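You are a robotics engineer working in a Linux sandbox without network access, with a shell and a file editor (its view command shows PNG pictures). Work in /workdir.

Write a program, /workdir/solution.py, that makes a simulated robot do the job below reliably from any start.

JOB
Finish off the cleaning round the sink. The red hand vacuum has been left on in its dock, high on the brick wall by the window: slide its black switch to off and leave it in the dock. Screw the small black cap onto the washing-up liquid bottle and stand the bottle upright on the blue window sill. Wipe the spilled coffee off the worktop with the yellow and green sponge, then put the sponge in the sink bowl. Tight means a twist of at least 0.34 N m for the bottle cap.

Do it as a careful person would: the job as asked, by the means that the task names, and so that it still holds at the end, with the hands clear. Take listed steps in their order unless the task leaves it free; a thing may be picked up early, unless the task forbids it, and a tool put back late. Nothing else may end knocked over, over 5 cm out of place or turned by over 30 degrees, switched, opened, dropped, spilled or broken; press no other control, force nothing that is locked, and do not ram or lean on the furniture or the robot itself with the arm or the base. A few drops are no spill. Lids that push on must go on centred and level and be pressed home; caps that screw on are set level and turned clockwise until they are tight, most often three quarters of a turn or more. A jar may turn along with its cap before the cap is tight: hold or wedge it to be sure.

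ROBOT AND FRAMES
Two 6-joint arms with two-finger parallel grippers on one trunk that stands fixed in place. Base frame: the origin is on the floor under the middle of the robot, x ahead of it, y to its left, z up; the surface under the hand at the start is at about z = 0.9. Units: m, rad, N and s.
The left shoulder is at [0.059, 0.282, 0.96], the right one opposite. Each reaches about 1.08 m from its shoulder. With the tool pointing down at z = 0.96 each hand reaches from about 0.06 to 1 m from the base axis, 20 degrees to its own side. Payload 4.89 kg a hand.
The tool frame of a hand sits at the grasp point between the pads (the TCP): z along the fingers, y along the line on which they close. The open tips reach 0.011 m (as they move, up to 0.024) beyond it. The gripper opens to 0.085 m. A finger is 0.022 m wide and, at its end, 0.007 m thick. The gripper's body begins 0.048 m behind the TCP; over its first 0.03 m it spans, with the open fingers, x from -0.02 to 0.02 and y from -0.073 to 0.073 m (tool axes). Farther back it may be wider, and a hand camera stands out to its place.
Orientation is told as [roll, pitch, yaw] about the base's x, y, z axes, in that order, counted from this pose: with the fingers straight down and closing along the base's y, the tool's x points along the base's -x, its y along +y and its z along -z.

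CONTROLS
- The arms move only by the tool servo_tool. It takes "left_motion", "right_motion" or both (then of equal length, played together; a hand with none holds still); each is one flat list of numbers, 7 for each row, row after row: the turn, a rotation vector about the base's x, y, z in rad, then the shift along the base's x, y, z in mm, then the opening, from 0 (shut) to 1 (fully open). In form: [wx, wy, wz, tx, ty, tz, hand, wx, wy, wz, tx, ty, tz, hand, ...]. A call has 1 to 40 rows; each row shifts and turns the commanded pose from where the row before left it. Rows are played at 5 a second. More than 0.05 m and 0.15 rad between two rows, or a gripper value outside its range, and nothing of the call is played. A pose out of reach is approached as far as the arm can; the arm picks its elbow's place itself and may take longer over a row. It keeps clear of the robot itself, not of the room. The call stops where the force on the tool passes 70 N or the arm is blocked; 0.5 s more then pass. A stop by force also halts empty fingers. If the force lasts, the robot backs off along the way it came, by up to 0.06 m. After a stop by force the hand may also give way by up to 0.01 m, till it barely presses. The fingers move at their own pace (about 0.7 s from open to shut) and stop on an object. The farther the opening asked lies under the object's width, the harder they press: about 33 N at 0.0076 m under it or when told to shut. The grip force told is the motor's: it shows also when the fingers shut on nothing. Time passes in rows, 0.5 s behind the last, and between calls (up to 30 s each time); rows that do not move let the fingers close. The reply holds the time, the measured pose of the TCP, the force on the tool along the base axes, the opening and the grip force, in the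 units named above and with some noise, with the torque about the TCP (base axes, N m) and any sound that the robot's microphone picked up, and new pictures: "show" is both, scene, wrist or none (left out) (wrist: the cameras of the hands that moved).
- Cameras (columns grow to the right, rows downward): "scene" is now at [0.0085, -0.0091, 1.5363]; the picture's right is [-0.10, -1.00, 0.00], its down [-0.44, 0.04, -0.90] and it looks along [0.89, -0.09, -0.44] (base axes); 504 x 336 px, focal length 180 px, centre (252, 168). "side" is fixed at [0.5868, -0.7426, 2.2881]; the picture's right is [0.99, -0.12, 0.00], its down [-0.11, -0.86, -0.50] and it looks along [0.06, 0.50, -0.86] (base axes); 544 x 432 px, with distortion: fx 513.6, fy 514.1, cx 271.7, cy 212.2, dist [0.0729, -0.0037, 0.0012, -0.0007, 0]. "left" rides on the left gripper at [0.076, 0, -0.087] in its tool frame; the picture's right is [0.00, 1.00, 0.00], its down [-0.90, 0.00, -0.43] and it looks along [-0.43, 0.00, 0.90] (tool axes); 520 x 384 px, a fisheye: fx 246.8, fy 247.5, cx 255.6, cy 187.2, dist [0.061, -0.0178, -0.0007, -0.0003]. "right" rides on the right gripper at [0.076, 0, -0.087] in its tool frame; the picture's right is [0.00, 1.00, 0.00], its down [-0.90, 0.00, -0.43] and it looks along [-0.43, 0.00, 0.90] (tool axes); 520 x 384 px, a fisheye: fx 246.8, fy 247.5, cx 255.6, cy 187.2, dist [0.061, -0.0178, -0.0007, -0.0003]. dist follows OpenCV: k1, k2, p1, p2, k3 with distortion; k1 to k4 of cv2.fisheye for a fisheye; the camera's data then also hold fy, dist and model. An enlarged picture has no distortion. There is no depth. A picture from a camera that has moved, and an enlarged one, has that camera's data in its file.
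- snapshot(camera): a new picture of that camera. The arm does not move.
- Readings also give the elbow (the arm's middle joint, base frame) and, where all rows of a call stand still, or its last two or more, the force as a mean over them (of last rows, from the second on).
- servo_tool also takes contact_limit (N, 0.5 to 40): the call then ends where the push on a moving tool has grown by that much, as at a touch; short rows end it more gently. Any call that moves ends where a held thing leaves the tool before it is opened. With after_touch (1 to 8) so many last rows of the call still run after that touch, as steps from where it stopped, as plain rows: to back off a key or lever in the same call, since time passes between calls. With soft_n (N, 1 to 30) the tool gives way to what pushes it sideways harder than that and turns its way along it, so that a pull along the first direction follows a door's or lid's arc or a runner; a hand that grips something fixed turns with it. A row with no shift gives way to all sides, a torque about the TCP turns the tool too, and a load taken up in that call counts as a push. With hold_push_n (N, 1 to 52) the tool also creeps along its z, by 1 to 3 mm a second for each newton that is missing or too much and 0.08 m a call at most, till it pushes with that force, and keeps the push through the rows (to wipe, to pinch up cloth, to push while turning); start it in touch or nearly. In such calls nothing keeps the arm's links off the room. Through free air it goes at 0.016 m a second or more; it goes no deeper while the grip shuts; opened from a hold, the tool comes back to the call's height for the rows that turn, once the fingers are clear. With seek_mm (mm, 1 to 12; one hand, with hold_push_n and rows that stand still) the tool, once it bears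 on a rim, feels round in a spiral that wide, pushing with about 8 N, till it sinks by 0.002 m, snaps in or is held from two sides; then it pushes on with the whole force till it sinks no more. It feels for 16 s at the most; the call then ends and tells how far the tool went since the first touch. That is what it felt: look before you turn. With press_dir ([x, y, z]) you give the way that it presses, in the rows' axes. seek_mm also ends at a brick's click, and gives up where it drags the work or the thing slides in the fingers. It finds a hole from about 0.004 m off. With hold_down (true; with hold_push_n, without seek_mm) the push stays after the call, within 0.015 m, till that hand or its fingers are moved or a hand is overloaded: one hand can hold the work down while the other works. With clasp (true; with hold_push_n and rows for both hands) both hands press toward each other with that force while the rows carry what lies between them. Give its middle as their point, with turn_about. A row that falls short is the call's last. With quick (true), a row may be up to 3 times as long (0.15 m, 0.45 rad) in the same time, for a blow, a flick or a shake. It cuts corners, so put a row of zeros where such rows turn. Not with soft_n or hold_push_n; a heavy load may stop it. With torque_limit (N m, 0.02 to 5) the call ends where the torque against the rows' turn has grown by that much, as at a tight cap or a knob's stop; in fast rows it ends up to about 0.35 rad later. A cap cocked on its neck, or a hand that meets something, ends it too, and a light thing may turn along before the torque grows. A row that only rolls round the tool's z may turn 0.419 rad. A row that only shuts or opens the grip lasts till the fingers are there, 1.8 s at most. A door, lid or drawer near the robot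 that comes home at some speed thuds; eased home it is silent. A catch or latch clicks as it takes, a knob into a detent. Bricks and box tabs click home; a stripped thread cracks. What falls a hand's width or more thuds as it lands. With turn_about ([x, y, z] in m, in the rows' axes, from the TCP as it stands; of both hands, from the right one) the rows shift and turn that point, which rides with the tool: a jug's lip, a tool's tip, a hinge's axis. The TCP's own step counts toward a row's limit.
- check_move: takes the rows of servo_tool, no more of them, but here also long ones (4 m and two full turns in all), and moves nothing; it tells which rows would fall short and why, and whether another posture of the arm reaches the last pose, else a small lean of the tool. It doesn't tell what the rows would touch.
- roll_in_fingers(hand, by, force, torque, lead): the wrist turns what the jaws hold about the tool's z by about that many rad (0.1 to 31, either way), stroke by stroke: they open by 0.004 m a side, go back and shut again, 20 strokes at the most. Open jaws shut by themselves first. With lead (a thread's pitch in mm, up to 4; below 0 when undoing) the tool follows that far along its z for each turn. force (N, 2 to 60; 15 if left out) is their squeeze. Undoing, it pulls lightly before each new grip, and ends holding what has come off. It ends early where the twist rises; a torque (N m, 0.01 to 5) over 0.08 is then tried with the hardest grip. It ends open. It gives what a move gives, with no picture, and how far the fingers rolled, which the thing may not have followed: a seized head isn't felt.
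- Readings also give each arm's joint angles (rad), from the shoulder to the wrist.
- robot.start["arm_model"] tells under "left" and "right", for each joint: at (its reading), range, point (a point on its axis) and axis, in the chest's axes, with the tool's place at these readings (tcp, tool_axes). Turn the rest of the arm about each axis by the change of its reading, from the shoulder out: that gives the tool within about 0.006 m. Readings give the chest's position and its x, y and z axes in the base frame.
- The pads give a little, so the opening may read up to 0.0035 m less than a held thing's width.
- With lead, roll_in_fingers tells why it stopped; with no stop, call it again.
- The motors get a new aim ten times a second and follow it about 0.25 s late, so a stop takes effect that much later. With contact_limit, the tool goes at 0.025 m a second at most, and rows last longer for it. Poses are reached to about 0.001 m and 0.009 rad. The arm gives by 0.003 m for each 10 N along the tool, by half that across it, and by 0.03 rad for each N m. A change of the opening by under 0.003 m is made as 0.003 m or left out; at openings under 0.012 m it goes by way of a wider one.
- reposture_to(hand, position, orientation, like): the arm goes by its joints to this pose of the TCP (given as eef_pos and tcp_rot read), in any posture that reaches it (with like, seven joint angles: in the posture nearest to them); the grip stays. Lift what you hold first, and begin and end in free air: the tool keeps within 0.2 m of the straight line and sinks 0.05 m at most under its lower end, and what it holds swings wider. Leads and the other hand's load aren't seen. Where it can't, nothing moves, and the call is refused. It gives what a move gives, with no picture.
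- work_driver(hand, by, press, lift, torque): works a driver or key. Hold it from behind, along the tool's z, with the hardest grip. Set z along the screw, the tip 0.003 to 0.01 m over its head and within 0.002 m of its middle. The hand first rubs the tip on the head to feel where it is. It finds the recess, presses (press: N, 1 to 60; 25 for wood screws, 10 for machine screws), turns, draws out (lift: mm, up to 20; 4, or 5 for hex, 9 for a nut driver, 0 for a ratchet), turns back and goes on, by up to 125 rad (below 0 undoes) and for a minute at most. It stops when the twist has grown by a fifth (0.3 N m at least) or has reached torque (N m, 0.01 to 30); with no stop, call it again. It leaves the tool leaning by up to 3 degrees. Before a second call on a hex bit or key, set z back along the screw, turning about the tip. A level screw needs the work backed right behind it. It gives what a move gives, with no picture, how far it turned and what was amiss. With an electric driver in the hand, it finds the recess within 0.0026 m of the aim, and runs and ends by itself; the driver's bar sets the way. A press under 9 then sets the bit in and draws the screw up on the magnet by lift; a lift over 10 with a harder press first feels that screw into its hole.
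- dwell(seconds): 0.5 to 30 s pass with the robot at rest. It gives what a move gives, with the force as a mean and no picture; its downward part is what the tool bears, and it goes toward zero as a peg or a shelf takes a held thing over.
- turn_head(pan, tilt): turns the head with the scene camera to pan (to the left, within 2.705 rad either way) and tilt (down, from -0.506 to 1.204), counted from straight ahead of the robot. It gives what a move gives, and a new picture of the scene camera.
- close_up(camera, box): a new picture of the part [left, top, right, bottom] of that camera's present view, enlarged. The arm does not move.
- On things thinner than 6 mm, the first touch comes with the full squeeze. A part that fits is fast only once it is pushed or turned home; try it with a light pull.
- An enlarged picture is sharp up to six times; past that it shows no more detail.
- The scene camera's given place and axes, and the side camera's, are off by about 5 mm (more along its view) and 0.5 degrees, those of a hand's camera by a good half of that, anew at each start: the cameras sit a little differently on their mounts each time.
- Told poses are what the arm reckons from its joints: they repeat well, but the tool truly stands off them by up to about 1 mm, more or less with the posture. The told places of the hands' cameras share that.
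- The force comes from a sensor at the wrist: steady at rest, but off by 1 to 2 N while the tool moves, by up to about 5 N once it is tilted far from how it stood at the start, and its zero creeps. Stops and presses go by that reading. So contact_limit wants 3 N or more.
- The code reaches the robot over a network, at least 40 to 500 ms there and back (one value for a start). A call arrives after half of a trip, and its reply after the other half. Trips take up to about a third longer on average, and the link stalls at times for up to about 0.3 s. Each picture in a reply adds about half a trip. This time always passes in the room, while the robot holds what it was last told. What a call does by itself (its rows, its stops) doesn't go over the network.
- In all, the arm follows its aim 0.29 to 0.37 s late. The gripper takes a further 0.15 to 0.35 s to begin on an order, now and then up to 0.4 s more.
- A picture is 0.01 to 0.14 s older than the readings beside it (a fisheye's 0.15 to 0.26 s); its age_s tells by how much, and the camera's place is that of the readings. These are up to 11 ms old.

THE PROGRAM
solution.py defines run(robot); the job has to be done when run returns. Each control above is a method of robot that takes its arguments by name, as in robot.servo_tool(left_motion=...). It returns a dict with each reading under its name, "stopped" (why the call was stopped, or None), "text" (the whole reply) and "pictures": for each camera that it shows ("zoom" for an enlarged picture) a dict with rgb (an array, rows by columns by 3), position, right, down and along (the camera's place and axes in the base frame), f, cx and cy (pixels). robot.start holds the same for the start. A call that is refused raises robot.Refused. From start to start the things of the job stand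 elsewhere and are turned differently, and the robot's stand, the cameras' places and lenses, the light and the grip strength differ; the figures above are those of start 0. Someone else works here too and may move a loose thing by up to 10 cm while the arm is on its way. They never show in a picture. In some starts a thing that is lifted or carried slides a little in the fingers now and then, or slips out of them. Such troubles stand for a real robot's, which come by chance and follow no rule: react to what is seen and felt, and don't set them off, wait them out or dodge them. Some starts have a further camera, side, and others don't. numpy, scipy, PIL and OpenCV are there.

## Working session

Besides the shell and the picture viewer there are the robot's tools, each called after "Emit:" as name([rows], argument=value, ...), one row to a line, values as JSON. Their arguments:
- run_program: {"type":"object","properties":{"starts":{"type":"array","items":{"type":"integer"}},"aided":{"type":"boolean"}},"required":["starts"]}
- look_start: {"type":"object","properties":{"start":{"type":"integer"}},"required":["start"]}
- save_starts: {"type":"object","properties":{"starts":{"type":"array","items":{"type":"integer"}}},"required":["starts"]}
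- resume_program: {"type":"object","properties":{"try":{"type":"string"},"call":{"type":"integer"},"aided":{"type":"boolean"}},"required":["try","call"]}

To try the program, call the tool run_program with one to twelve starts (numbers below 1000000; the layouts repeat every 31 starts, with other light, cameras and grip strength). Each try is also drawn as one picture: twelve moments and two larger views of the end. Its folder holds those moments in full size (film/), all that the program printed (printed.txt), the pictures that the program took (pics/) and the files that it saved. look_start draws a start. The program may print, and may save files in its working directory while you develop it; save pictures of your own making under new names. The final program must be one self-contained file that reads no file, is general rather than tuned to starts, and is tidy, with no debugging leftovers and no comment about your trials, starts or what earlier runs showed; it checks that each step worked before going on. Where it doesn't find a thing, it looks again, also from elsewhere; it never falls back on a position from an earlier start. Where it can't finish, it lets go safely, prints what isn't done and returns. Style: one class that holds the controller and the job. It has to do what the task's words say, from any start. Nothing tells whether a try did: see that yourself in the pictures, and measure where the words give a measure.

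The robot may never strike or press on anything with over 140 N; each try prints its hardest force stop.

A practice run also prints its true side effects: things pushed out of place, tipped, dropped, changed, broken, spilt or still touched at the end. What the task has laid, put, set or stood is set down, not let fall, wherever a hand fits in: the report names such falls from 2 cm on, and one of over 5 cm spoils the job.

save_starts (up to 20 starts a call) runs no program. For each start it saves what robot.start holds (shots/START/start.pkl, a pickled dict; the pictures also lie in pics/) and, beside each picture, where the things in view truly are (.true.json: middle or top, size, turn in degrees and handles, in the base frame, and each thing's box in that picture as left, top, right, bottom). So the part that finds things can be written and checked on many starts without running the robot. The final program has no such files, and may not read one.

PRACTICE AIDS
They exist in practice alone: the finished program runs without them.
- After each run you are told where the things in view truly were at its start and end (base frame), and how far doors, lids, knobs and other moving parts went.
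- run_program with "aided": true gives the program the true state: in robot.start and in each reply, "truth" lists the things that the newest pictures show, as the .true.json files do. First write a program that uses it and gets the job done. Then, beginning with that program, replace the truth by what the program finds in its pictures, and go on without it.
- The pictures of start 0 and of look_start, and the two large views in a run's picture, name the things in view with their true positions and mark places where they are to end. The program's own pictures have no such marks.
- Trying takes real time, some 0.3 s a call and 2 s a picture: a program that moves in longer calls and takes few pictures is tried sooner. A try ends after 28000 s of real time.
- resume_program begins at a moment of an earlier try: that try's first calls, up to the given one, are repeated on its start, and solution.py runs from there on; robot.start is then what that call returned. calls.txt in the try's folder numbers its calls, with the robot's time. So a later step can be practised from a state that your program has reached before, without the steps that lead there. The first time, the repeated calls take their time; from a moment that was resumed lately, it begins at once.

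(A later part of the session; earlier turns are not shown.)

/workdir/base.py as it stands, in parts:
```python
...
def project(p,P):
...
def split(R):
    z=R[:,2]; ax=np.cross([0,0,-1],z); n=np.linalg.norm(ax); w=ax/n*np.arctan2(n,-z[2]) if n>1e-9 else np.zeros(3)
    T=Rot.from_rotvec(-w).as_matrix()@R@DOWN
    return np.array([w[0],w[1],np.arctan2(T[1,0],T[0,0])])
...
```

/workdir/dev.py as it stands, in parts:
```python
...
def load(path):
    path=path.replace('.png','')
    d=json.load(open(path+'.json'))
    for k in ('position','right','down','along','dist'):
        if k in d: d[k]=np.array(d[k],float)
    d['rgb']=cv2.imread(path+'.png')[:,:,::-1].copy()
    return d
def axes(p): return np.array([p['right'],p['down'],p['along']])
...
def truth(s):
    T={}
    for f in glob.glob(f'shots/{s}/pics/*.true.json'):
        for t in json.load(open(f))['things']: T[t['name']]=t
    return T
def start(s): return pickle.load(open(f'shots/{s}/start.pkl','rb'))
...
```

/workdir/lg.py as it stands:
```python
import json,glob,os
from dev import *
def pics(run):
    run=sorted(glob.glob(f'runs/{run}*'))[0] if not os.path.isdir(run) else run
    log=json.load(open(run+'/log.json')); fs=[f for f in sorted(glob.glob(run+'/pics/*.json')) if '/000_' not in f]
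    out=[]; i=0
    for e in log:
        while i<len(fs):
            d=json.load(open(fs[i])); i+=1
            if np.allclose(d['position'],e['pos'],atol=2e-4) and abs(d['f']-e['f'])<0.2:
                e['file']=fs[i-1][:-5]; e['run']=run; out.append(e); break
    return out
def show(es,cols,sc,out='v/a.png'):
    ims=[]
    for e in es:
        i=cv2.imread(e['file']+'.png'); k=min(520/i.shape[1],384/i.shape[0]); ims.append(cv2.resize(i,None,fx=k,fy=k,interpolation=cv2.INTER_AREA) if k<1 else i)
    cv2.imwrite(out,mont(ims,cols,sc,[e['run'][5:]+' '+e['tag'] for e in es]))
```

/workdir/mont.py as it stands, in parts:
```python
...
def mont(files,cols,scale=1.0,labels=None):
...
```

```bash
cd /workdir; for s in 3 5 6 7 8 9; do echo "== $s"; grep -E "start|hover|in hand|set |held|left the|heard|leant|reach" runs/010_start$s/printed.txt | grep -vE "carry_|sp_|sponge" | cut -c1-150; done
```

```text
== 3
#0 t=0.0 start washing-up liquid bottle [0.625, 0.288, 0.985] 24.0 0
#0 t=0.0 start bottle cap [0.53, 0.29, 0.907] -90.0 0
#30 t=37.9 hover washing-up liquid bottle [0.625, 0.288, 0.985] 24.0 0
#37 t=45.8 bot_lift in hand mm [36. -0. 86.] c [0.625, 0.288, 0.997] yaw 14.0 tilt 0 w 0.0144 g 38.9
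#39 t=48.8 bot_moved in hand mm [36.  0. 87.] c [0.621, 0.14, 0.997] yaw 14.0 tilt 0 w 0.0144 g 39.7
#41 t=50.5 bot_turned in hand mm [36. -0. 86.] c [0.62, 0.14, 0.998] yaw 25.0 tilt 0 w 0.0144 g 39.6
#46 t=58.6 set washing-up liquid bottle [0.621, 0.139, 0.985] 25.0 0
#57 t=77.7 held washing-up liquid bottle [0.621, 0.139, 0.986] 25.0 0
#57 t=77.7 hover bottle cap [0.53, 0.29, 0.907] -90.0 0
#59 t=80.1 hover bottle cap [0.53, 0.29, 0.907] -90.0 0
#66 t=87.8 cap_lift in hand mm [-0.  0. 17.] c [0.53, 0.29, 0.928] yaw -90.0 tilt 0 w 0.0285 g 39.8
#68 t=89.8 cap_up in hand mm [-0.  0. 18.] c [0.53, 0.29, 1.102] yaw -90.0 tilt 0 w 0.0285 g 39.9
#70 t=96.4 cap_over in hand mm [-0. -0. 17.] c [0.623, 0.139, 1.096] yaw 100.0 tilt 0 w 0.0285 g 39.7
#88 t=124.7 tight in hand mm [ 0.  0. 18.] c [0.621, 0.139, 1.067] yaw -163.0 tilt 0 w 0.0281 g 39.9
== 5
#0 t=0.0 start washing-up liquid bottle [0.605, 0.272, 0.985] -49.0 0
#0 t=0.0 start bottle cap [0.53, 0.34, 0.907] -90.0 0
#31 t=38.5 hover washing-up liquid bottle [0.605, 0.272, 0.985] -49.0 0
#38 t=46.3 bot_lift in hand mm [37. -0. 86.] c [0.605, 0.272, 0.998] yaw -49.0 tilt 0 w 0.0221 g 43.7
#40 t=48.6 bot_moved in hand mm [37. -0. 86.] c [0.619, 0.19, 0.997] yaw -49.0 tilt 0 w 0.0221 g 43.9
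#42 t=54.4 bot_turned in hand mm [37.  0. 86.] c [0.621, 0.189, 0.997] yaw 25.0 tilt 0 w 0.0221 g 44.0
#47 t=64.2 set washing-up liquid bottle [0.621, 0.189, 0.985] 25.0 0
#58 t=84.1 held washing-up liquid bottle [0.621, 0.189, 0.986] 25.0 0
#58 t=84.1 hover bottle cap [0.53, 0.34, 0.907] -90.0 0
#60 t=86.6 hover bottle cap [0.53, 0.34, 0.907] -90.0 0
#67 t=94.9 cap_lift in hand mm [-0. -0. 18.] c [0.53, 0.34, 0.927] yaw -90.0 tilt 0 w 0.0283 g 43.6
#69 t=97.1 cap_up in hand mm [-0.  0. 17.] c [0.53, 0.34, 1.103] yaw -90.0 tilt 0 w 0.0283 g 43.2
#71 t=103.8 cap_over in hand mm [-1.  0. 17.] c [0.622, 0.189, 1.097] yaw 100.0 tilt 0 w 0.0283 g 43.7
#89 t=132.8 tight in hand mm [-0. -0. 18.] c [0.621, 0.189, 1.067] yaw -163.0 tilt 0 w 0.0281 g 43.8
== 6
#0 t=0.0 start washing-up liquid bottle [0.698, 0.232, 0.985] 46.0 0
#0 t=0.0 start bottle cap [0.53, 0.29, 0.907] -90.0 0
#30 t=38.8 hover washing-up liquid bottle [0.698, 0.232, 0.985] 46.0 0
#37 t=47.2 bot_lift in hand mm [35.  1. 87.] c [0.7, 0.234, 0.997] yaw 34.0 tilt 0 w 0.0168 g 32.2
#39 t=50.1 bot_moved in hand mm [35.  1. 87.] c [0.621, 0.141, 0.998] yaw 34.0 tilt 0 w 0.0168 g 31.9
#41 t=51.9 bot_turned in hand mm [35.  0. 86.] c [0.621, 0.14, 0.998] yaw 26.0 tilt 0 w 0.0168 g 31.9
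#46 t=59.5 set washing-up liquid bottle [0.621, 0.141, 0.985] 26.0 0
#57 t=79.8 held washing-up liquid bottle [0.621, 0.141, 0.986] 26.0 0
#57 t=79.8 hover bottle cap [0.53, 0.29, 0.907] -90.0 0
#59 t=82.3 hover bottle cap [0.53, 0.29, 0.907] -90.0 0
#66 t=90.0 cap_lift in hand mm [ 1. -0. 17.] c [0.53, 0.29, 0.927] yaw -90.0 tilt 0 w 0.0279 g 31.7
#68 t=92.4 cap_up in hand mm [ 0.  1. 16.] c [0.53, 0.291, 1.105] yaw -87.0 tilt 1 w 0.0279 g 32.1
#70 t=99.2 cap_over in hand mm [-0.  0. 13.] c [0.622, 0.143, 1.102] yaw 103.0 tilt 1 w 0.0279 g 32.3
#88 t=130.4 tight in hand mm [ 1. -0. 13.] c [0.622, 0.141, 1.067] yaw -159.0 tilt 0 w 0.0279 g 32.0
== 7
#0 t=0.0 start washing-up liquid bottle [0.647, 0.372, 0.985] -115.0 0
#0 t=0.0 start bottle cap [0.53, 0.34, 0.907] -90.0 0
#30 t=43.1 hover washing-up liquid bottle [0.647, 0.372, 0.985] -115.0 0
#37 t=52.3 bot_lift in hand mm [36.  0. 87.] c [0.648, 0.372, 0.997] yaw -115.0 tilt 0 w 0.0216 g 37.7
#39 t=56.3 bot_moved in hand mm [36. -0. 86.] c [0.62, 0.189, 0.997] yaw -115.0 tilt 1 w 0.0216 g 38.2
#41 t=60.6 bot_turned in hand mm [35. -0. 86.] c [0.621, 0.19, 0.998] yaw -155.0 tilt 1 w 0.0216 g 37.9
#46 t=69.2 set washing-up liquid bottle [0.62, 0.191, 0.985] -155.0 0
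#57 t=90.8 held washing-up liquid bottle [0.621, 0.191, 0.986] -155.0 0
#57 t=90.8 hover bottle cap [0.53, 0.34, 0.907] -90.0 0
#59 t=93.8 hover bottle cap [0.53, 0.34, 0.907] -90.0 0
#66 t=102.5 cap_lift in hand mm [ 1. -0. 18.] c [0.53, 0.34, 0.928] yaw -90.0 tilt 0 w 0.0284 g 37.7
#68 t=104.9 cap_up in hand mm [ 0. -1. 19.] c [0.529, 0.34, 1.102] yaw -90.0 tilt 0 w 0.0284 g 37.8
#70 t=111.8 cap_over in hand mm [ 1.  1. 18.] c [0.623, 0.187, 1.096] yaw 100.0 tilt 1 w 0.0284 g 38.2
#89 t=144.3 tight in hand mm [-1.  1. 18.] c [0.621, 0.19, 1.067] yaw -170.0 tilt 0 w 0.0281 g 37.7
== 8
#0 t=0.0 start washing-up liquid bottle [0.548, 0.131, 0.985] 95.0 0
#0 t=0.0 start bottle cap [0.53, 0.34, 0.907] -90.0 0
#31 t=42.9 hover washing-up liquid bottle [0.548, 0.131, 0.985] 95.0 0
#38 t=52.0 bot_lift in hand mm [37. -0. 85.] c [0.548, 0.131, 0.998] yaw 95.0 tilt 0 w 0.0226 g 44.2
#40 t=54.8 bot_moved in hand mm [37.  0. 85.] c [0.619, 0.19, 0.997] yaw 91.0 tilt 0 w 0.0226 g 43.7
#42 t=60.8 bot_turned in hand mm [36. -1. 86.] c [0.619, 0.189, 0.997] yaw 22.0 tilt 0 w 0.0226 g 43.7
#47 t=70.8 set washing-up liquid bottle [0.619, 0.188, 0.985] 22.0 0
#58 t=93.3 held washing-up liquid bottle [0.619, 0.188, 0.986] 22.0 0
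#58 t=93.3 hover bottle cap [0.53, 0.34, 0.907] -90.0 0
#60 t=96.5 hover bottle cap [0.53, 0.34, 0.907] -90.0 0
#67 t=105.3 cap_lift in hand mm [ 0. -1. 18.] c [0.529, 0.339, 0.927] yaw -89.0 tilt 0 w 0.0281 g 43.6
#69 t=107.9 cap_up in hand mm [-0. -0. 18.] c [0.53, 0.34, 1.103] yaw -90.0 tilt 0 w 0.0281 g 44.2
#71 t=114.9 cap_over in hand mm [-0.  0. 16.] c [0.62, 0.189, 1.099] yaw 102.0 tilt 0 w 0.0281 g 43.9
#89 t=146.9 tight in hand mm [ 0. -0. 16.] c [0.619, 0.188, 1.067] yaw -160.0 tilt 0 w 0.0281 g 43.8
== 9
#0 t=0.0 start washing-up liquid bottle [0.502, 0.283, 0.985] 18.0 0
#0 t=0.0 start bottle cap [0.53, 0.34, 0.907] -90.0 0
#31 t=42.6 hover washing-up liquid bottle [0.502, 0.283, 0.985] 18.0 0
#38 t=51.5 bot_lift in hand mm [36.  1. 85.] c [0.502, 0.284, 0.998] yaw 15.0 tilt 0 w 0.0144 g 32.3
#40 t=55.1 bot_moved in hand mm [36.  1. 86.] c [0.62, 0.19, 0.998] yaw 15.0 tilt 0 w 0.0144 g 33.2
#42 t=57.3 bot_turned in hand mm [36.  1. 85.] c [0.619, 0.192, 0.998] yaw 25.0 tilt 1 w 0.0144 g 32.6
#47 t=66.0 set washing-up liquid bottle [0.619, 0.192, 0.985] 25.0 0
#58 t=87.0 held washing-up liquid bottle [0.619, 0.192, 0.986] 25.0 0
#58 t=87.0 hover bottle cap [0.53, 0.34, 0.907] -90.0 0
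#60 t=89.9 hover bottle cap [0.53, 0.34, 0.907] -90.0 0
#67 t=98.5 cap_lift in hand mm [-0.  0. 18.] c [0.53, 0.34, 0.927] yaw -90.0 tilt 0 w 0.0283 g 32.8
#69 t=100.9 cap_up in hand mm [ 1.  0. 18.] c [0.53, 0.341, 1.102] yaw -90.0 tilt 0 w 0.0283 g 32.2
#71 t=107.9 cap_over in hand mm [-1. -1. 18.] c [0.62, 0.192, 1.096] yaw 100.0 tilt 1 w 0.0281 g 33.0
#90 t=140.5 tight in hand mm [ 1.  0. 18.] c [0.62, 0.192, 1.067] yaw -169.0 tilt 0 w 0.0281 g 32.5
```

```bash
cd /workdir && cat > t2.py <<'E'
from lg import *
import sys
runs=sorted(glob.glob('runs/009*')+glob.glob('runs/010*'))
tags=sys.argv[1].split(',')
es=[]
for r in runs:
    P=pics(r)
    for t in tags:
        es+=[e for e in P if e['tag']==t][:1]
show(es[:int(sys.argv[4]) if len(sys.argv)>4 else 99],int(sys.argv[2]),float(sys.argv[3]))
E
python3 t2.py drain_head 3 1.0
```

```text
(no output)
```

View /workdir/v/a.png

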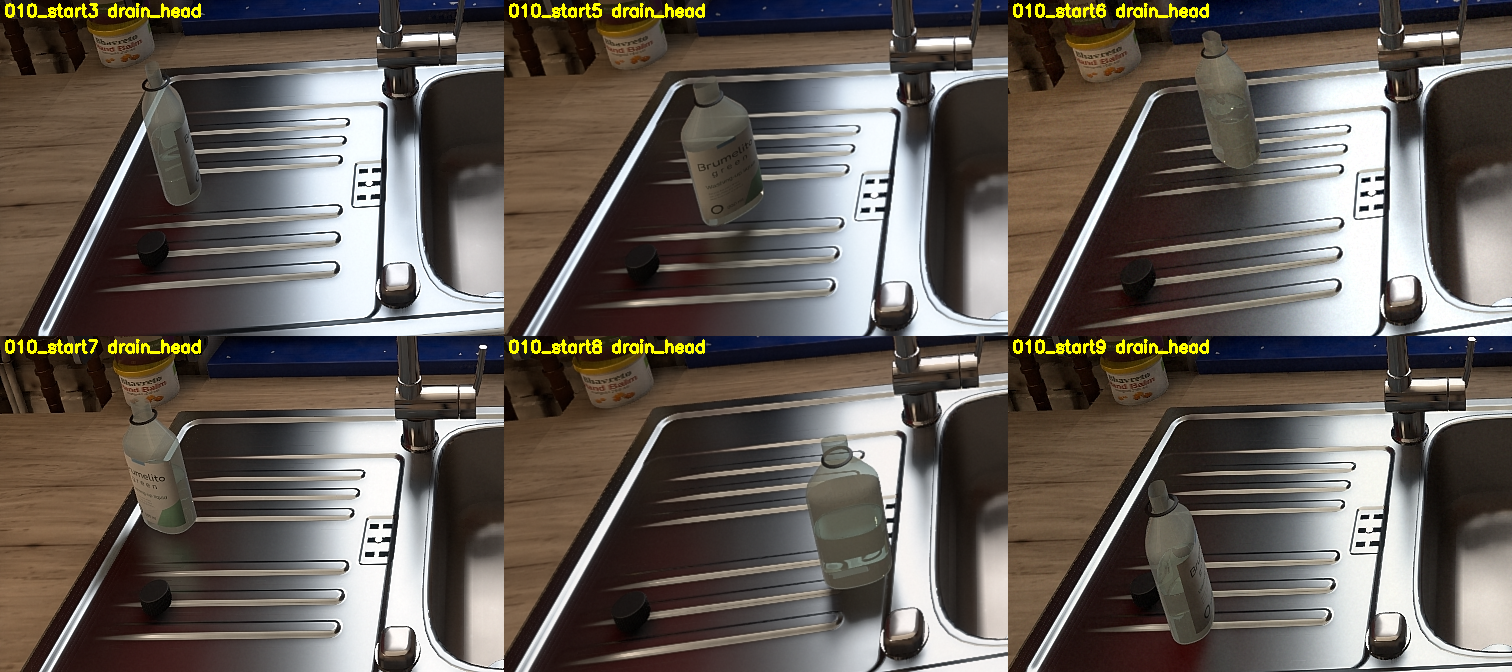

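```bash
cd /workdir && python3 t2.py bot_hover 3 0.95 && cp v/a.png v/b.png && python3 t2.py bot_set 3 0.95
```

```text
(no output)
```

View /workdir/v/b.png

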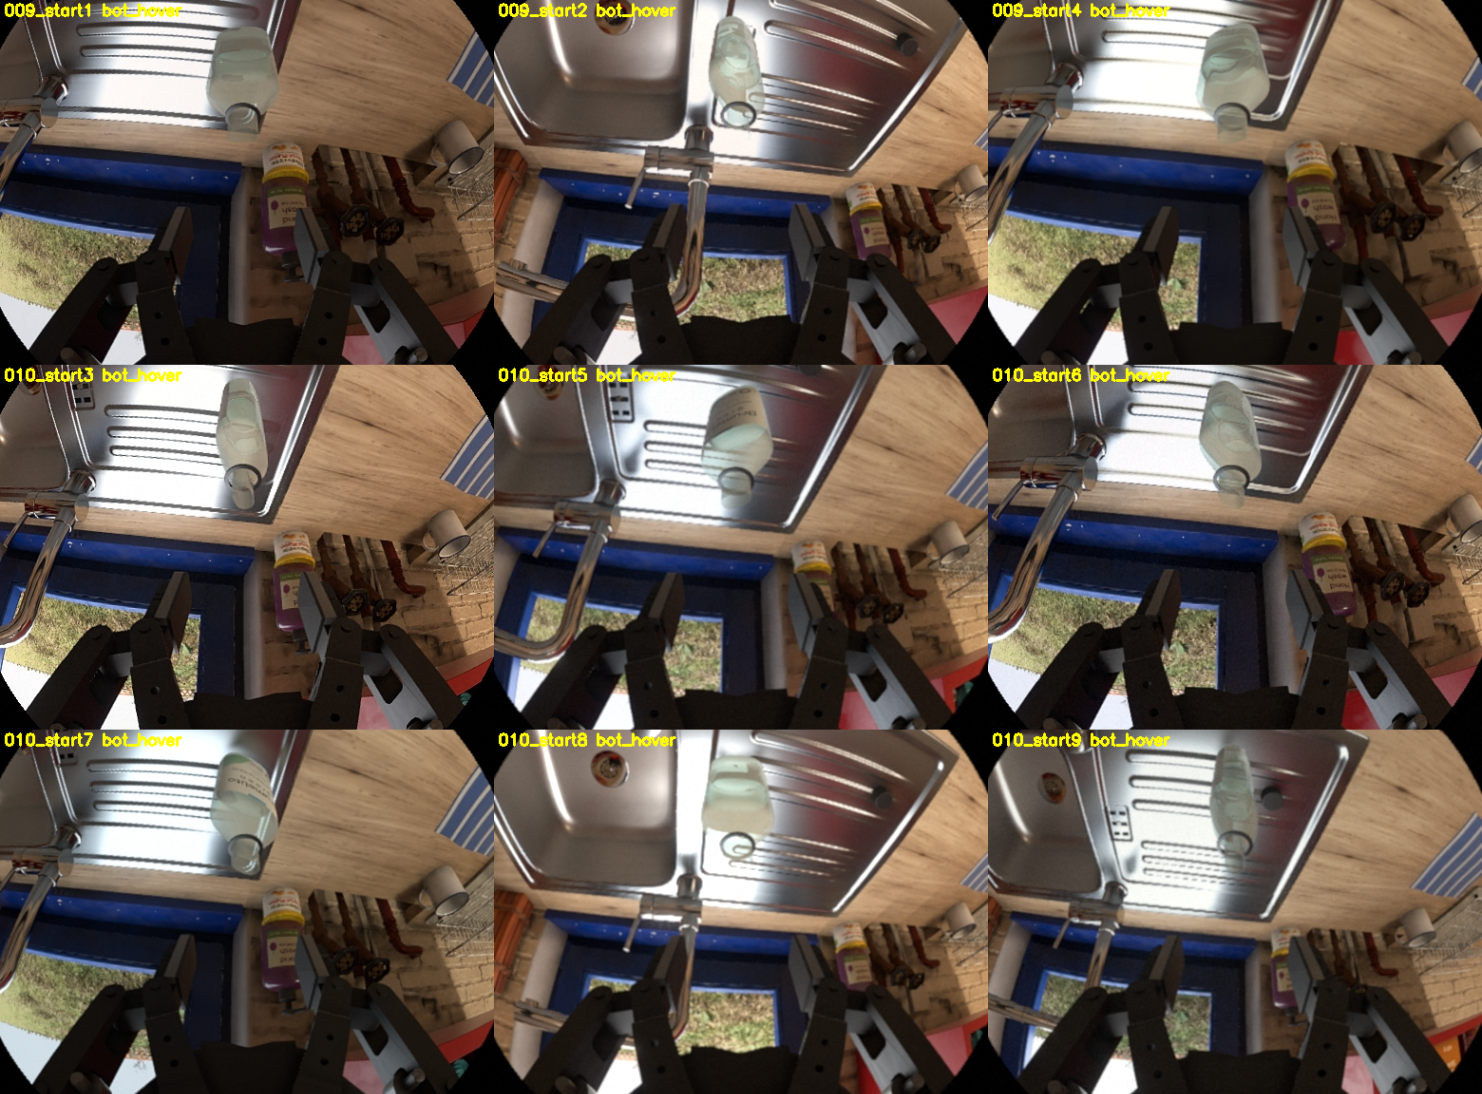

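View /workdir/v/a.png

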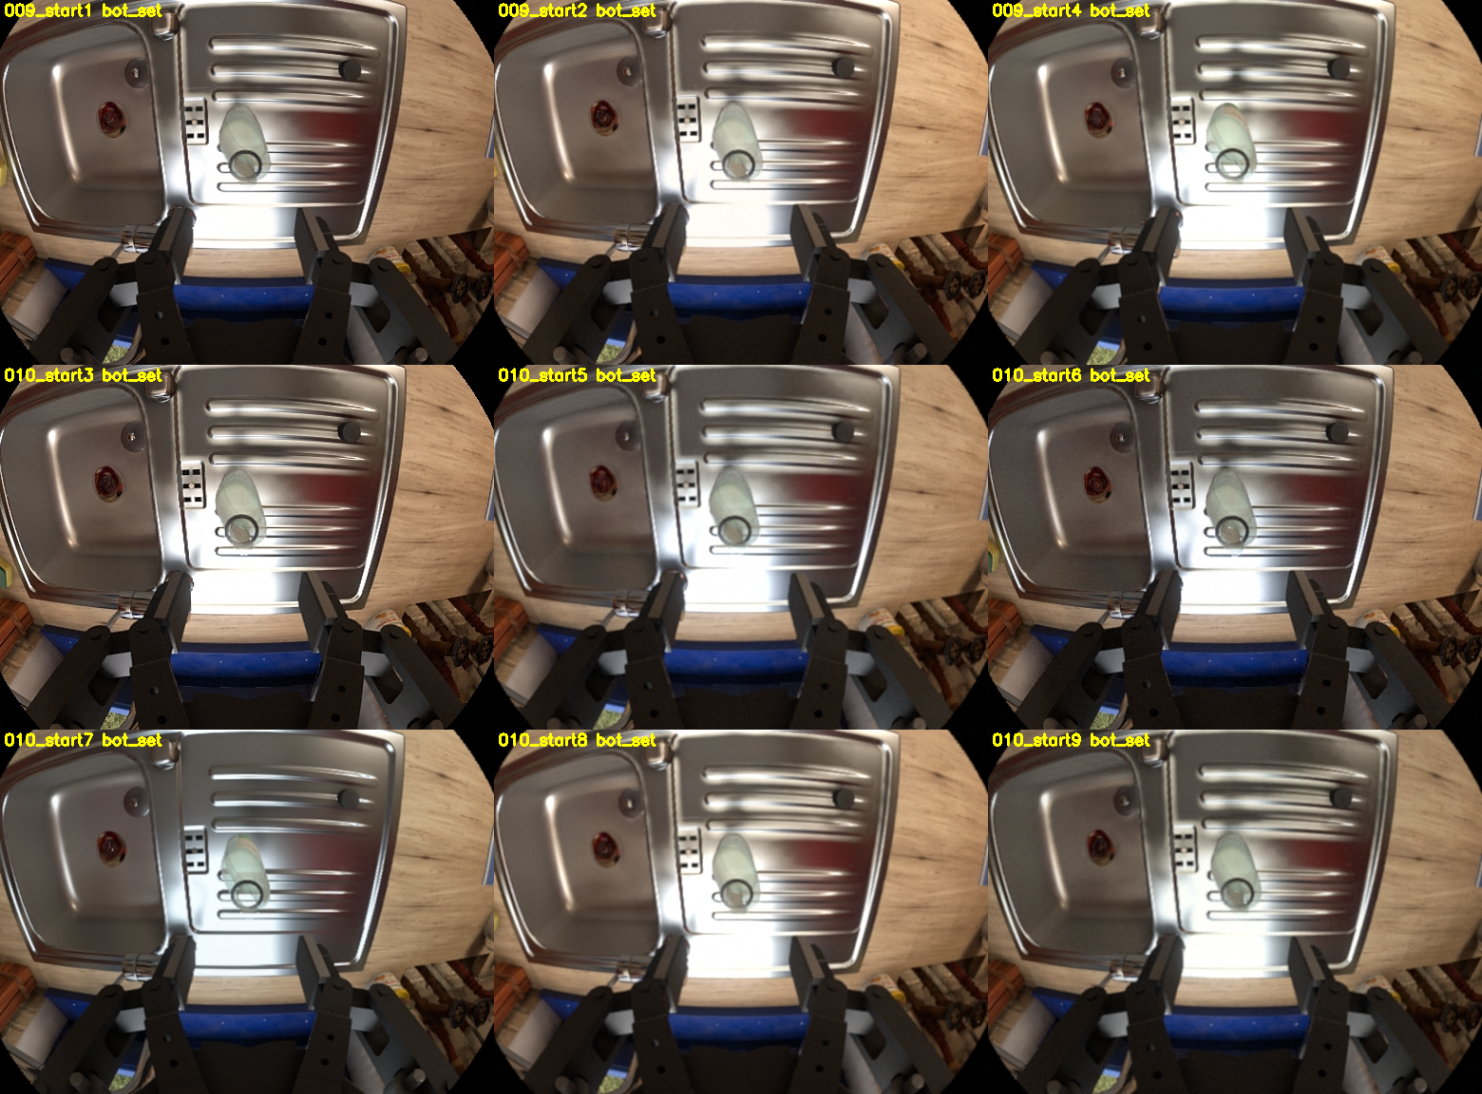

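```bash
cd /workdir && cat > t3.py <<'E'
from lg import *
def green(rgb):
    f=cv2.GaussianBlur(rgb.astype(np.float32),(0,0),1.0)+12
    l=np.log(f); return l[...,1]-(l[...,0]+l[...,2])/2, l[...,1]-np.maximum(l[...,0],l[...,2])
ims=[]
for s in (0,7,9,14,20,26):
    p=load(f'shots/{s}/pics/000_left'); a,b=green(p['rgb'])
    ims.append(p['rgb'][:280,100:420,::-1])
    for g in (a,b): ims.append(cv2.cvtColor(np.clip(128+g*1200,0,255).astype(np.uint8),cv2.COLOR_GRAY2BGR)[:280,100:420])
cv2.imwrite('v/a.png',mont(ims,6,0.8))
E
python3 t3.py
```

```text
(no output)
```

View /workdir/v/a.png

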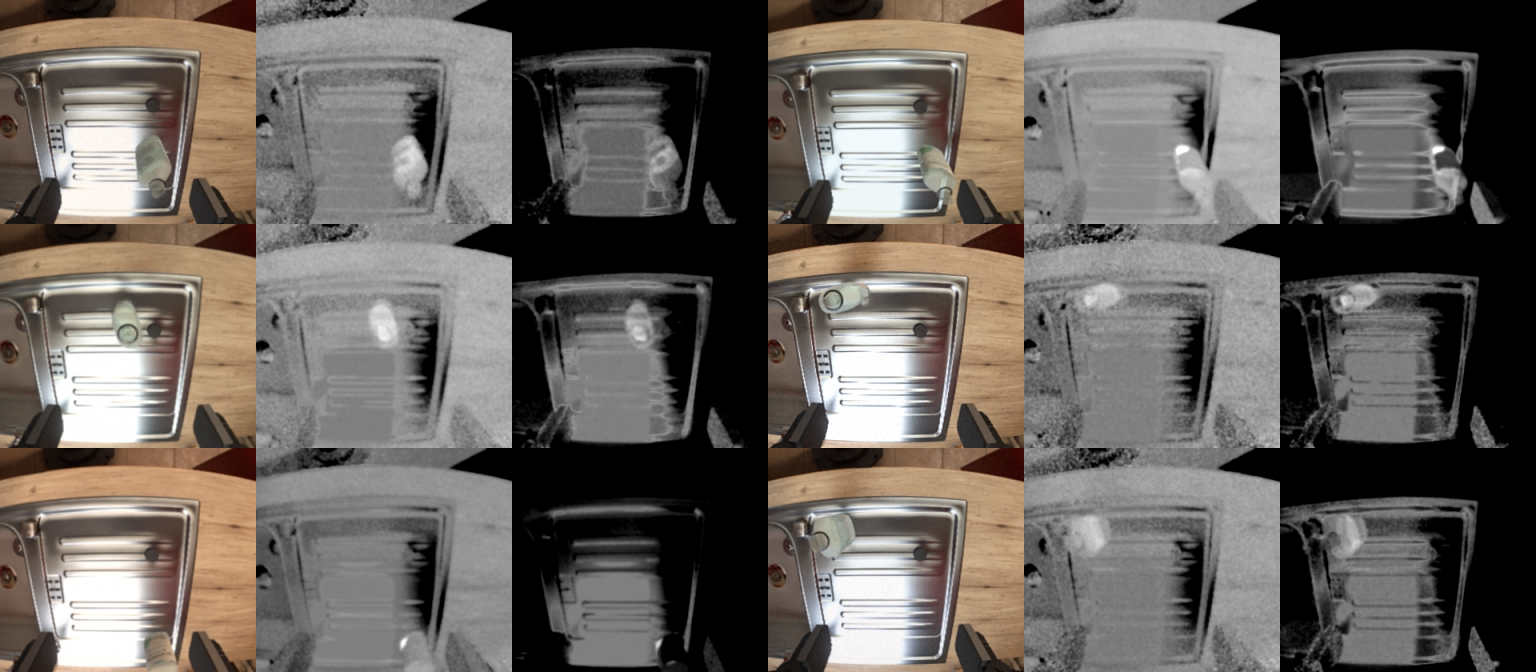

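```bash
cd /workdir && cat > t4.py <<'E'
from lg import *
def logc(p,s=0.8): return np.log(cv2.GaussianBlur(p['rgb'].astype(np.float32),(0,0),s)+12)
ims=[]
for s in (0,7,20):
    dy=truth(s)['window sill']['top'][1]-0.05
    for c in ('scene','left','right'):
        p=load(f'shots/{s}/pics/000_{c}'); l=logc(p)
        u,v=np.meshgrid(np.arange(400),np.arange(250)); P=np.stack([1.05-v*0.003,0.65+dy-u*0.003,0*u+0.9],-1)
        uv=project(p,P).astype(np.float32); w=cv2.remap(l,uv[...,0],uv[...,1],1)
        g=w[...,1]-w[...,2]
        im=cv2.cvtColor(np.clip(80+g*400,0,255).astype(np.uint8),cv2.COLOR_GRAY2BGR)
        cv2.rectangle(im,(int((0.65-0.44)/.003),int((1.05-.85)/.003)),(int((0.65+0.335)/.003),int((1.05-.41)/.003)),(0,0,255),1)
        ims.append(im)
cv2.imwrite('v/a.png',mont(ims,3,1.2))
E
python3 t4.py
```

```text
(no output)
```

View /workdir/v/a.png

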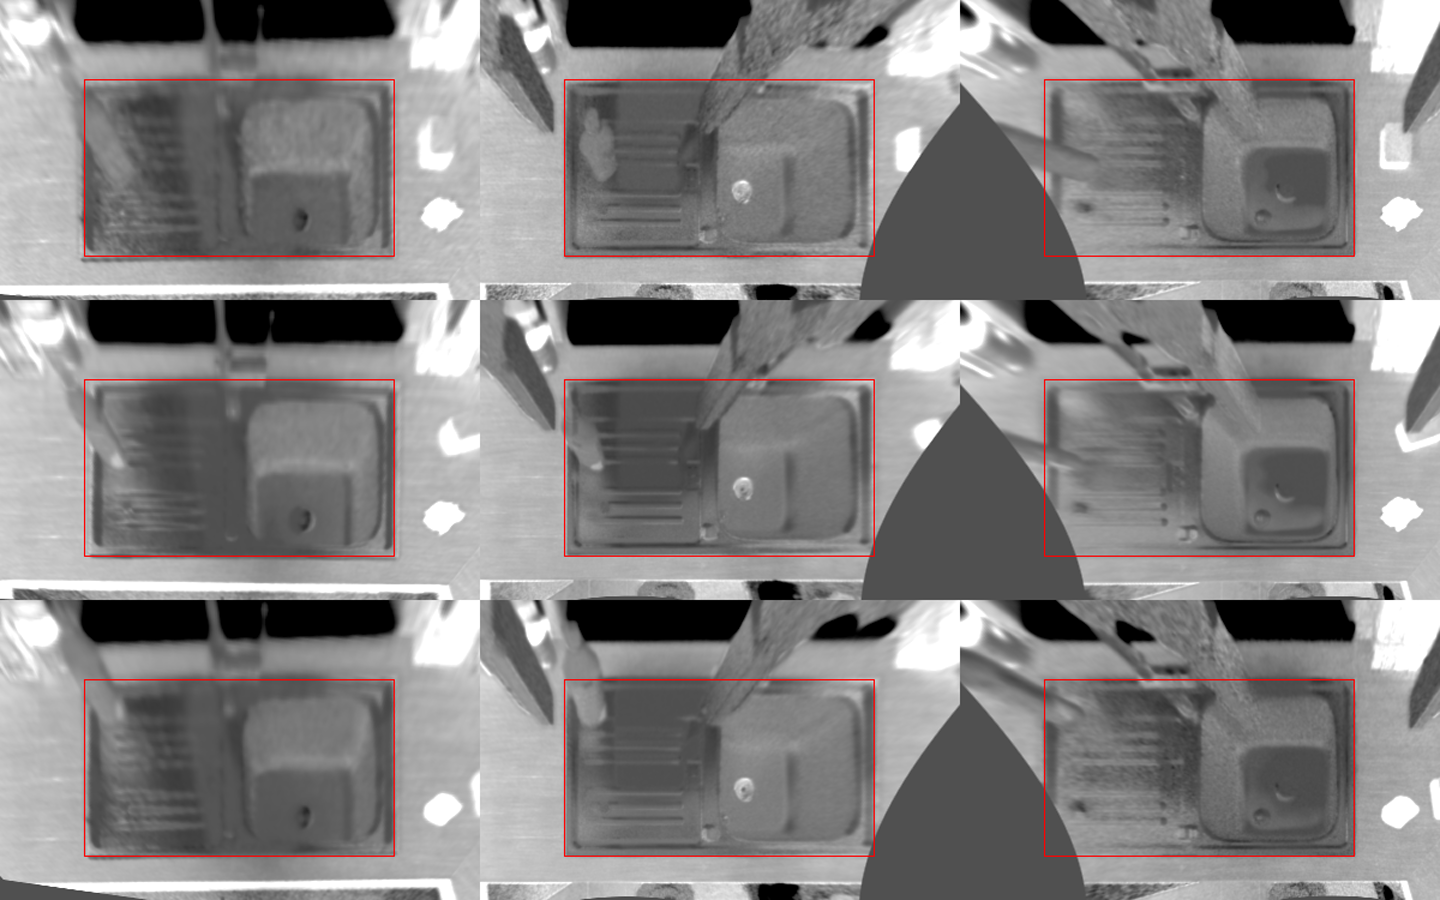

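```bash
cd /workdir && mkdir -p src && cat > src/a_geo.py <<'E'
"""Finishes the cleaning round the sink: vacuum off, bottle capped and on the sill, coffee wiped up, sponge in the bowl."""
import cv2
import numpy as np
from scipy.spatial.transform import Rotation

LEFT, RIGHT = 'left', 'right'
DOWN = np.diag([-1.0, 1.0, -1.0])
UP = np.array([0.0, 0.0, 1.0])

# The fitted kitchen. The room frame lies on the floor under the middle of the steel sink, x toward the window.
WORKTOP, DRAINBOARD, SILL, BOWL_FLOOR = 0.900, 0.897, 0.930, 0.740
SINK_HALF = (0.219, 0.388)

# The things of the job. Heights are counted from a thing's foot.
BOTTLE_PROFILE = ((0.003, 0.034), (0.120, 0.034), (0.140, 0.025), (0.153, 0.013))
BOTTLE_FLATNESS, BOTTLE_HEIGHT = 0.62, 0.176
COLLAR_HEIGHT, COLLAR_RADIUS = 0.155, 0.0130
CAP_RADIUS, CAP_HEIGHT = 0.0145, 0.020
SPONGE_HALF, SPONGE_HEIGHT = (0.045, 0.030), 0.032


# Geometry

def heading(angle):
    """The level unit vector at this angle (degrees) from x."""
    return np.array([np.cos(np.radians(angle)), np.sin(np.radians(angle)), 0.0])


def about_z(angle):
    return Rotation.from_euler('z', angle, degrees=True).as_matrix()


def fold(angle, middle=0.0):
    """The same undirected axis, as an angle within 90 degrees of middle."""
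    return (angle - middle + 90) % 180 - 90 + middle


def at_height(point, z):
    return np.array([point[0], point[1], z])


def gap(a, b):
    """The level distance between two points."""
    return float(np.hypot(a[0] - b[0], a[1] - b[1]))


def tool(yaw=0.0, tilt=0.0):
    """Tool axes with the fingers tilted from straight down toward the heading yaw."""
    return Rotation.from_euler('ZY', [yaw, -tilt], degrees=True).as_matrix() @ DOWN


def to_swing_twist(axes):
    """Tool axes as a lean from straight down (x, y of its rotation vector) and a twist about the vertical."""
    normal = np.cross(-UP, axes[:, 2])
    size = np.linalg.norm(normal)
    lean = normal / max(size, 1e-9) * np.arctan2(size, -axes[2, 2])
    upright = Rotation.from_rotvec(-lean).as_matrix() @ axes @ DOWN
    return np.array([lean[0], lean[1], np.arctan2(upright[1, 0], upright[0, 0])])


def from_swing_twist(angles):
    lean, twist = Rotation.from_rotvec([angles[0], angles[1], 0]), Rotation.from_rotvec([0, 0, angles[2]])
    return (lean * twist).as_matrix() @ DOWN


def circle(count):
    angles = np.linspace(0, 2 * np.pi, count, endpoint=False)
    return np.stack([np.cos(angles), np.sin(angles), np.zeros(count)], -1)


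def level_grid(middle, half, pitch):
    """Points on the level plane through middle: rows run along x, columns along y."""
    counts = np.rint(np.broadcast_to(half, 2) / pitch).astype(int)
    x, y = np.meshgrid(*(np.arange(-n, n + 1) * pitch for n in counts), indexing='ij')
    return np.stack([x, y, np.zeros_like(x)], -1) + middle


# Cameras

def in_camera(view, points):
    return (np.asarray(points, float) - view['position']) @ np.array([view['right'], view['down'], view['along']]).T


def project(view, points):
    """The pixels (column, row) at which a view shows these points."""
    local = in_camera(view, points)
    if view.get('model') == 'fisheye':
        radius = np.hypot(local[..., 0], local[..., 1]) + 1e-12
        angle = np.arctan2(radius, local[..., 2])
        scale = angle * np.polyval([*view['dist'][::-1], 1.0], angle ** 2) / radius
    else:
        scale = 1 / np.maximum(local[..., 2], 1e-6)
    return local[..., :2] * scale[..., None] * [view['f'], view.get('fy', view['f'])] + [view['cx'], view['cy']]


def sample(view, image, points):
    """What an image made from a view holds at these points; NaN outside the picture."""
    points = np.asarray(points, float)
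    pixels = project(view, points).astype(np.float32)
    pixels = pixels.reshape(-1, points.shape[-2], 2)
    values = cv2.remap(image, pixels[..., 0], pixels[..., 1], cv2.INTER_LINEAR, borderValue=(np.nan,) * 4)
    return values.reshape(points.shape[:-1] + image.shape[2:])


def log_colour(view, blur=0.8):
    """The logarithms of red, green and blue, whose differences hardly depend on the light."""
    return np.log(cv2.GaussianBlur(view['rgb'].astype(np.float32), (0, 0), blur) + 12)
E
cat > src/b_sink.py <<'E'


# Finding things in pictures

def find_sink(views):
    """The steel sink's middle and heading, from its edge against the wood, and how clear that edge is."""
    pitch = 0.004
    grid = level_grid([0.65, 0.0, WORKTOP], (0.48, 0.76), pitch)
    warmth = [np.clip(sample(view, colour[..., 1] - colour[..., 2], grid), -0.02, 0.3)
              for view in views for colour in [log_colour(view)]]
    slopes = []
    for axis in (0, 1):
        slope = np.array([np.roll(w, -2, axis) - np.roll(w, 2, axis) for w in warmth])
        slopes.append(np.nansum(slope, 0) / np.maximum(np.isfinite(slope).sum(0), 1))
    along = np.linspace(-0.95, 0.95, 120)
    sides = [(np.outer(along, np.eye(2)[1 - axis]) + sign * np.eye(2)[axis]) * SINK_HALF
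             for axis in (0, 1) for sign in (-1, 1)]
    normals = np.repeat([[-1, 0], [1, 0], [0, -1], [0, 1]], len(along), 0)
    reach = np.array([75, 112])
    best = (-np.inf, None, None)
    for yaw in np.arange(-15, 15.1, 0.5):
        turn = about_z(yaw)[:2, :2]
        cells = tuple((np.rint(np.vstack(sides) @ turn.T / pitch).astype(int) + reach).T)
        score = 0
        for slope, weights in zip(slopes, (normals @ turn.T).T):
            pattern = np.zeros(2 * reach + 1, np.float32)
            np.add.at(pattern, cells, weights / len(weights))
            score = score + cv2.matchTemplate(slope.astype(np.float32), pattern, cv2.TM_CCORR)
        score = cv2.GaussianBlur(score, (0, 0), 1.0)
        cell = np.unravel_index(np.argmax(score), score.shape)
        if score[cell] > best[0]:
            best = (float(score[cell]), at_height(grid[tuple(cell + reach)], 0.0), yaw)
    return best[1], best[2], best[0]
E
cat > t5.py <<'E'
import time,dev
exec(open('src/a_geo.py').read()+open('src/b_sink.py').read())
E=[]
for s in range(31):
    st=dev.start(s); dy=dev.truth(s)['window sill']['top'][1]-0.05
    t=time.process_time(); m,y,q=find_sink([st['pictures'][c] for c in ('scene','left','right')]); t=time.process_time()-t
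    E.append([m[0],m[1]-dy,y,q,t])
E=np.array(E); print(E.mean(0).round(4),E.std(0).round(4),E.min(0).round(4),E.max(0).round(4),sep='\n')
print({k:type(v) for k,v in st['pictures']['left'].items()})
E
python3 t5.py
```

```text
Traceback (most recent call last):
  File "/workdir/t5.py", line 6, in <module>
    t=time.process_time(); m,y,q=find_sink([st['pictures'][c] for c in ('scene','left','right')]); t=time.process_time()-t
                                 ~~~~~~~~~^^^^^^^^^^^^^^^^^^^^^^^^^^^^^^^^^^^^^^^^^^^^^^^^^^^^^^^
  File "<string>", line 134, in find_sink
IndexError: index 151 is out of bounds for axis 0 with size 151
```

```bash
cd /workdir && sed -i 's/reach = np.array(\[75, 112\])/reach = np.array([80, 110])/' src/b_sink.py && python3 t5.py
```

```text
[0.6312 0.0519 0.     0.0927 0.3902]
[0.0029 0.0029 0.     0.0061 0.0264]
[0.626  0.044  0.     0.0777 0.3611]
[0.638  0.056  0.     0.1024 0.451 ]
{'position': <class 'numpy.ndarray'>, 'right': <class 'numpy.ndarray'>, 'down': <class 'numpy.ndarray'>, 'along': <class 'numpy.ndarray'>, 'f': <class 'float'>, 'cx': <class 'float'>, 'cy': <class 'float'>, 'fy': <class 'float'>, 'dist': <class 'numpy.ndarray'>, 'model': <class 'str'>, 'age_s': <class 'float'>, 'rgb': <class 'numpy.ndarray'>}
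```

```bash
cd /workdir && cat > t6.py <<'E'
from lg import *
runs=sorted(glob.glob('runs/010*'))
es=[]
for r in runs[:4]:
    P=pics(r)
    es+=[e for e in P if e['tag']=='ring_zoom'][:2]+[e for e in P if e['tag']=='cap_low_zoom'][:1]+[e for e in P if e['tag']=='cap_over_zoom'][:1]
show(es,4,0.85)
E
python3 t6.py
```

```text
(no output)
```

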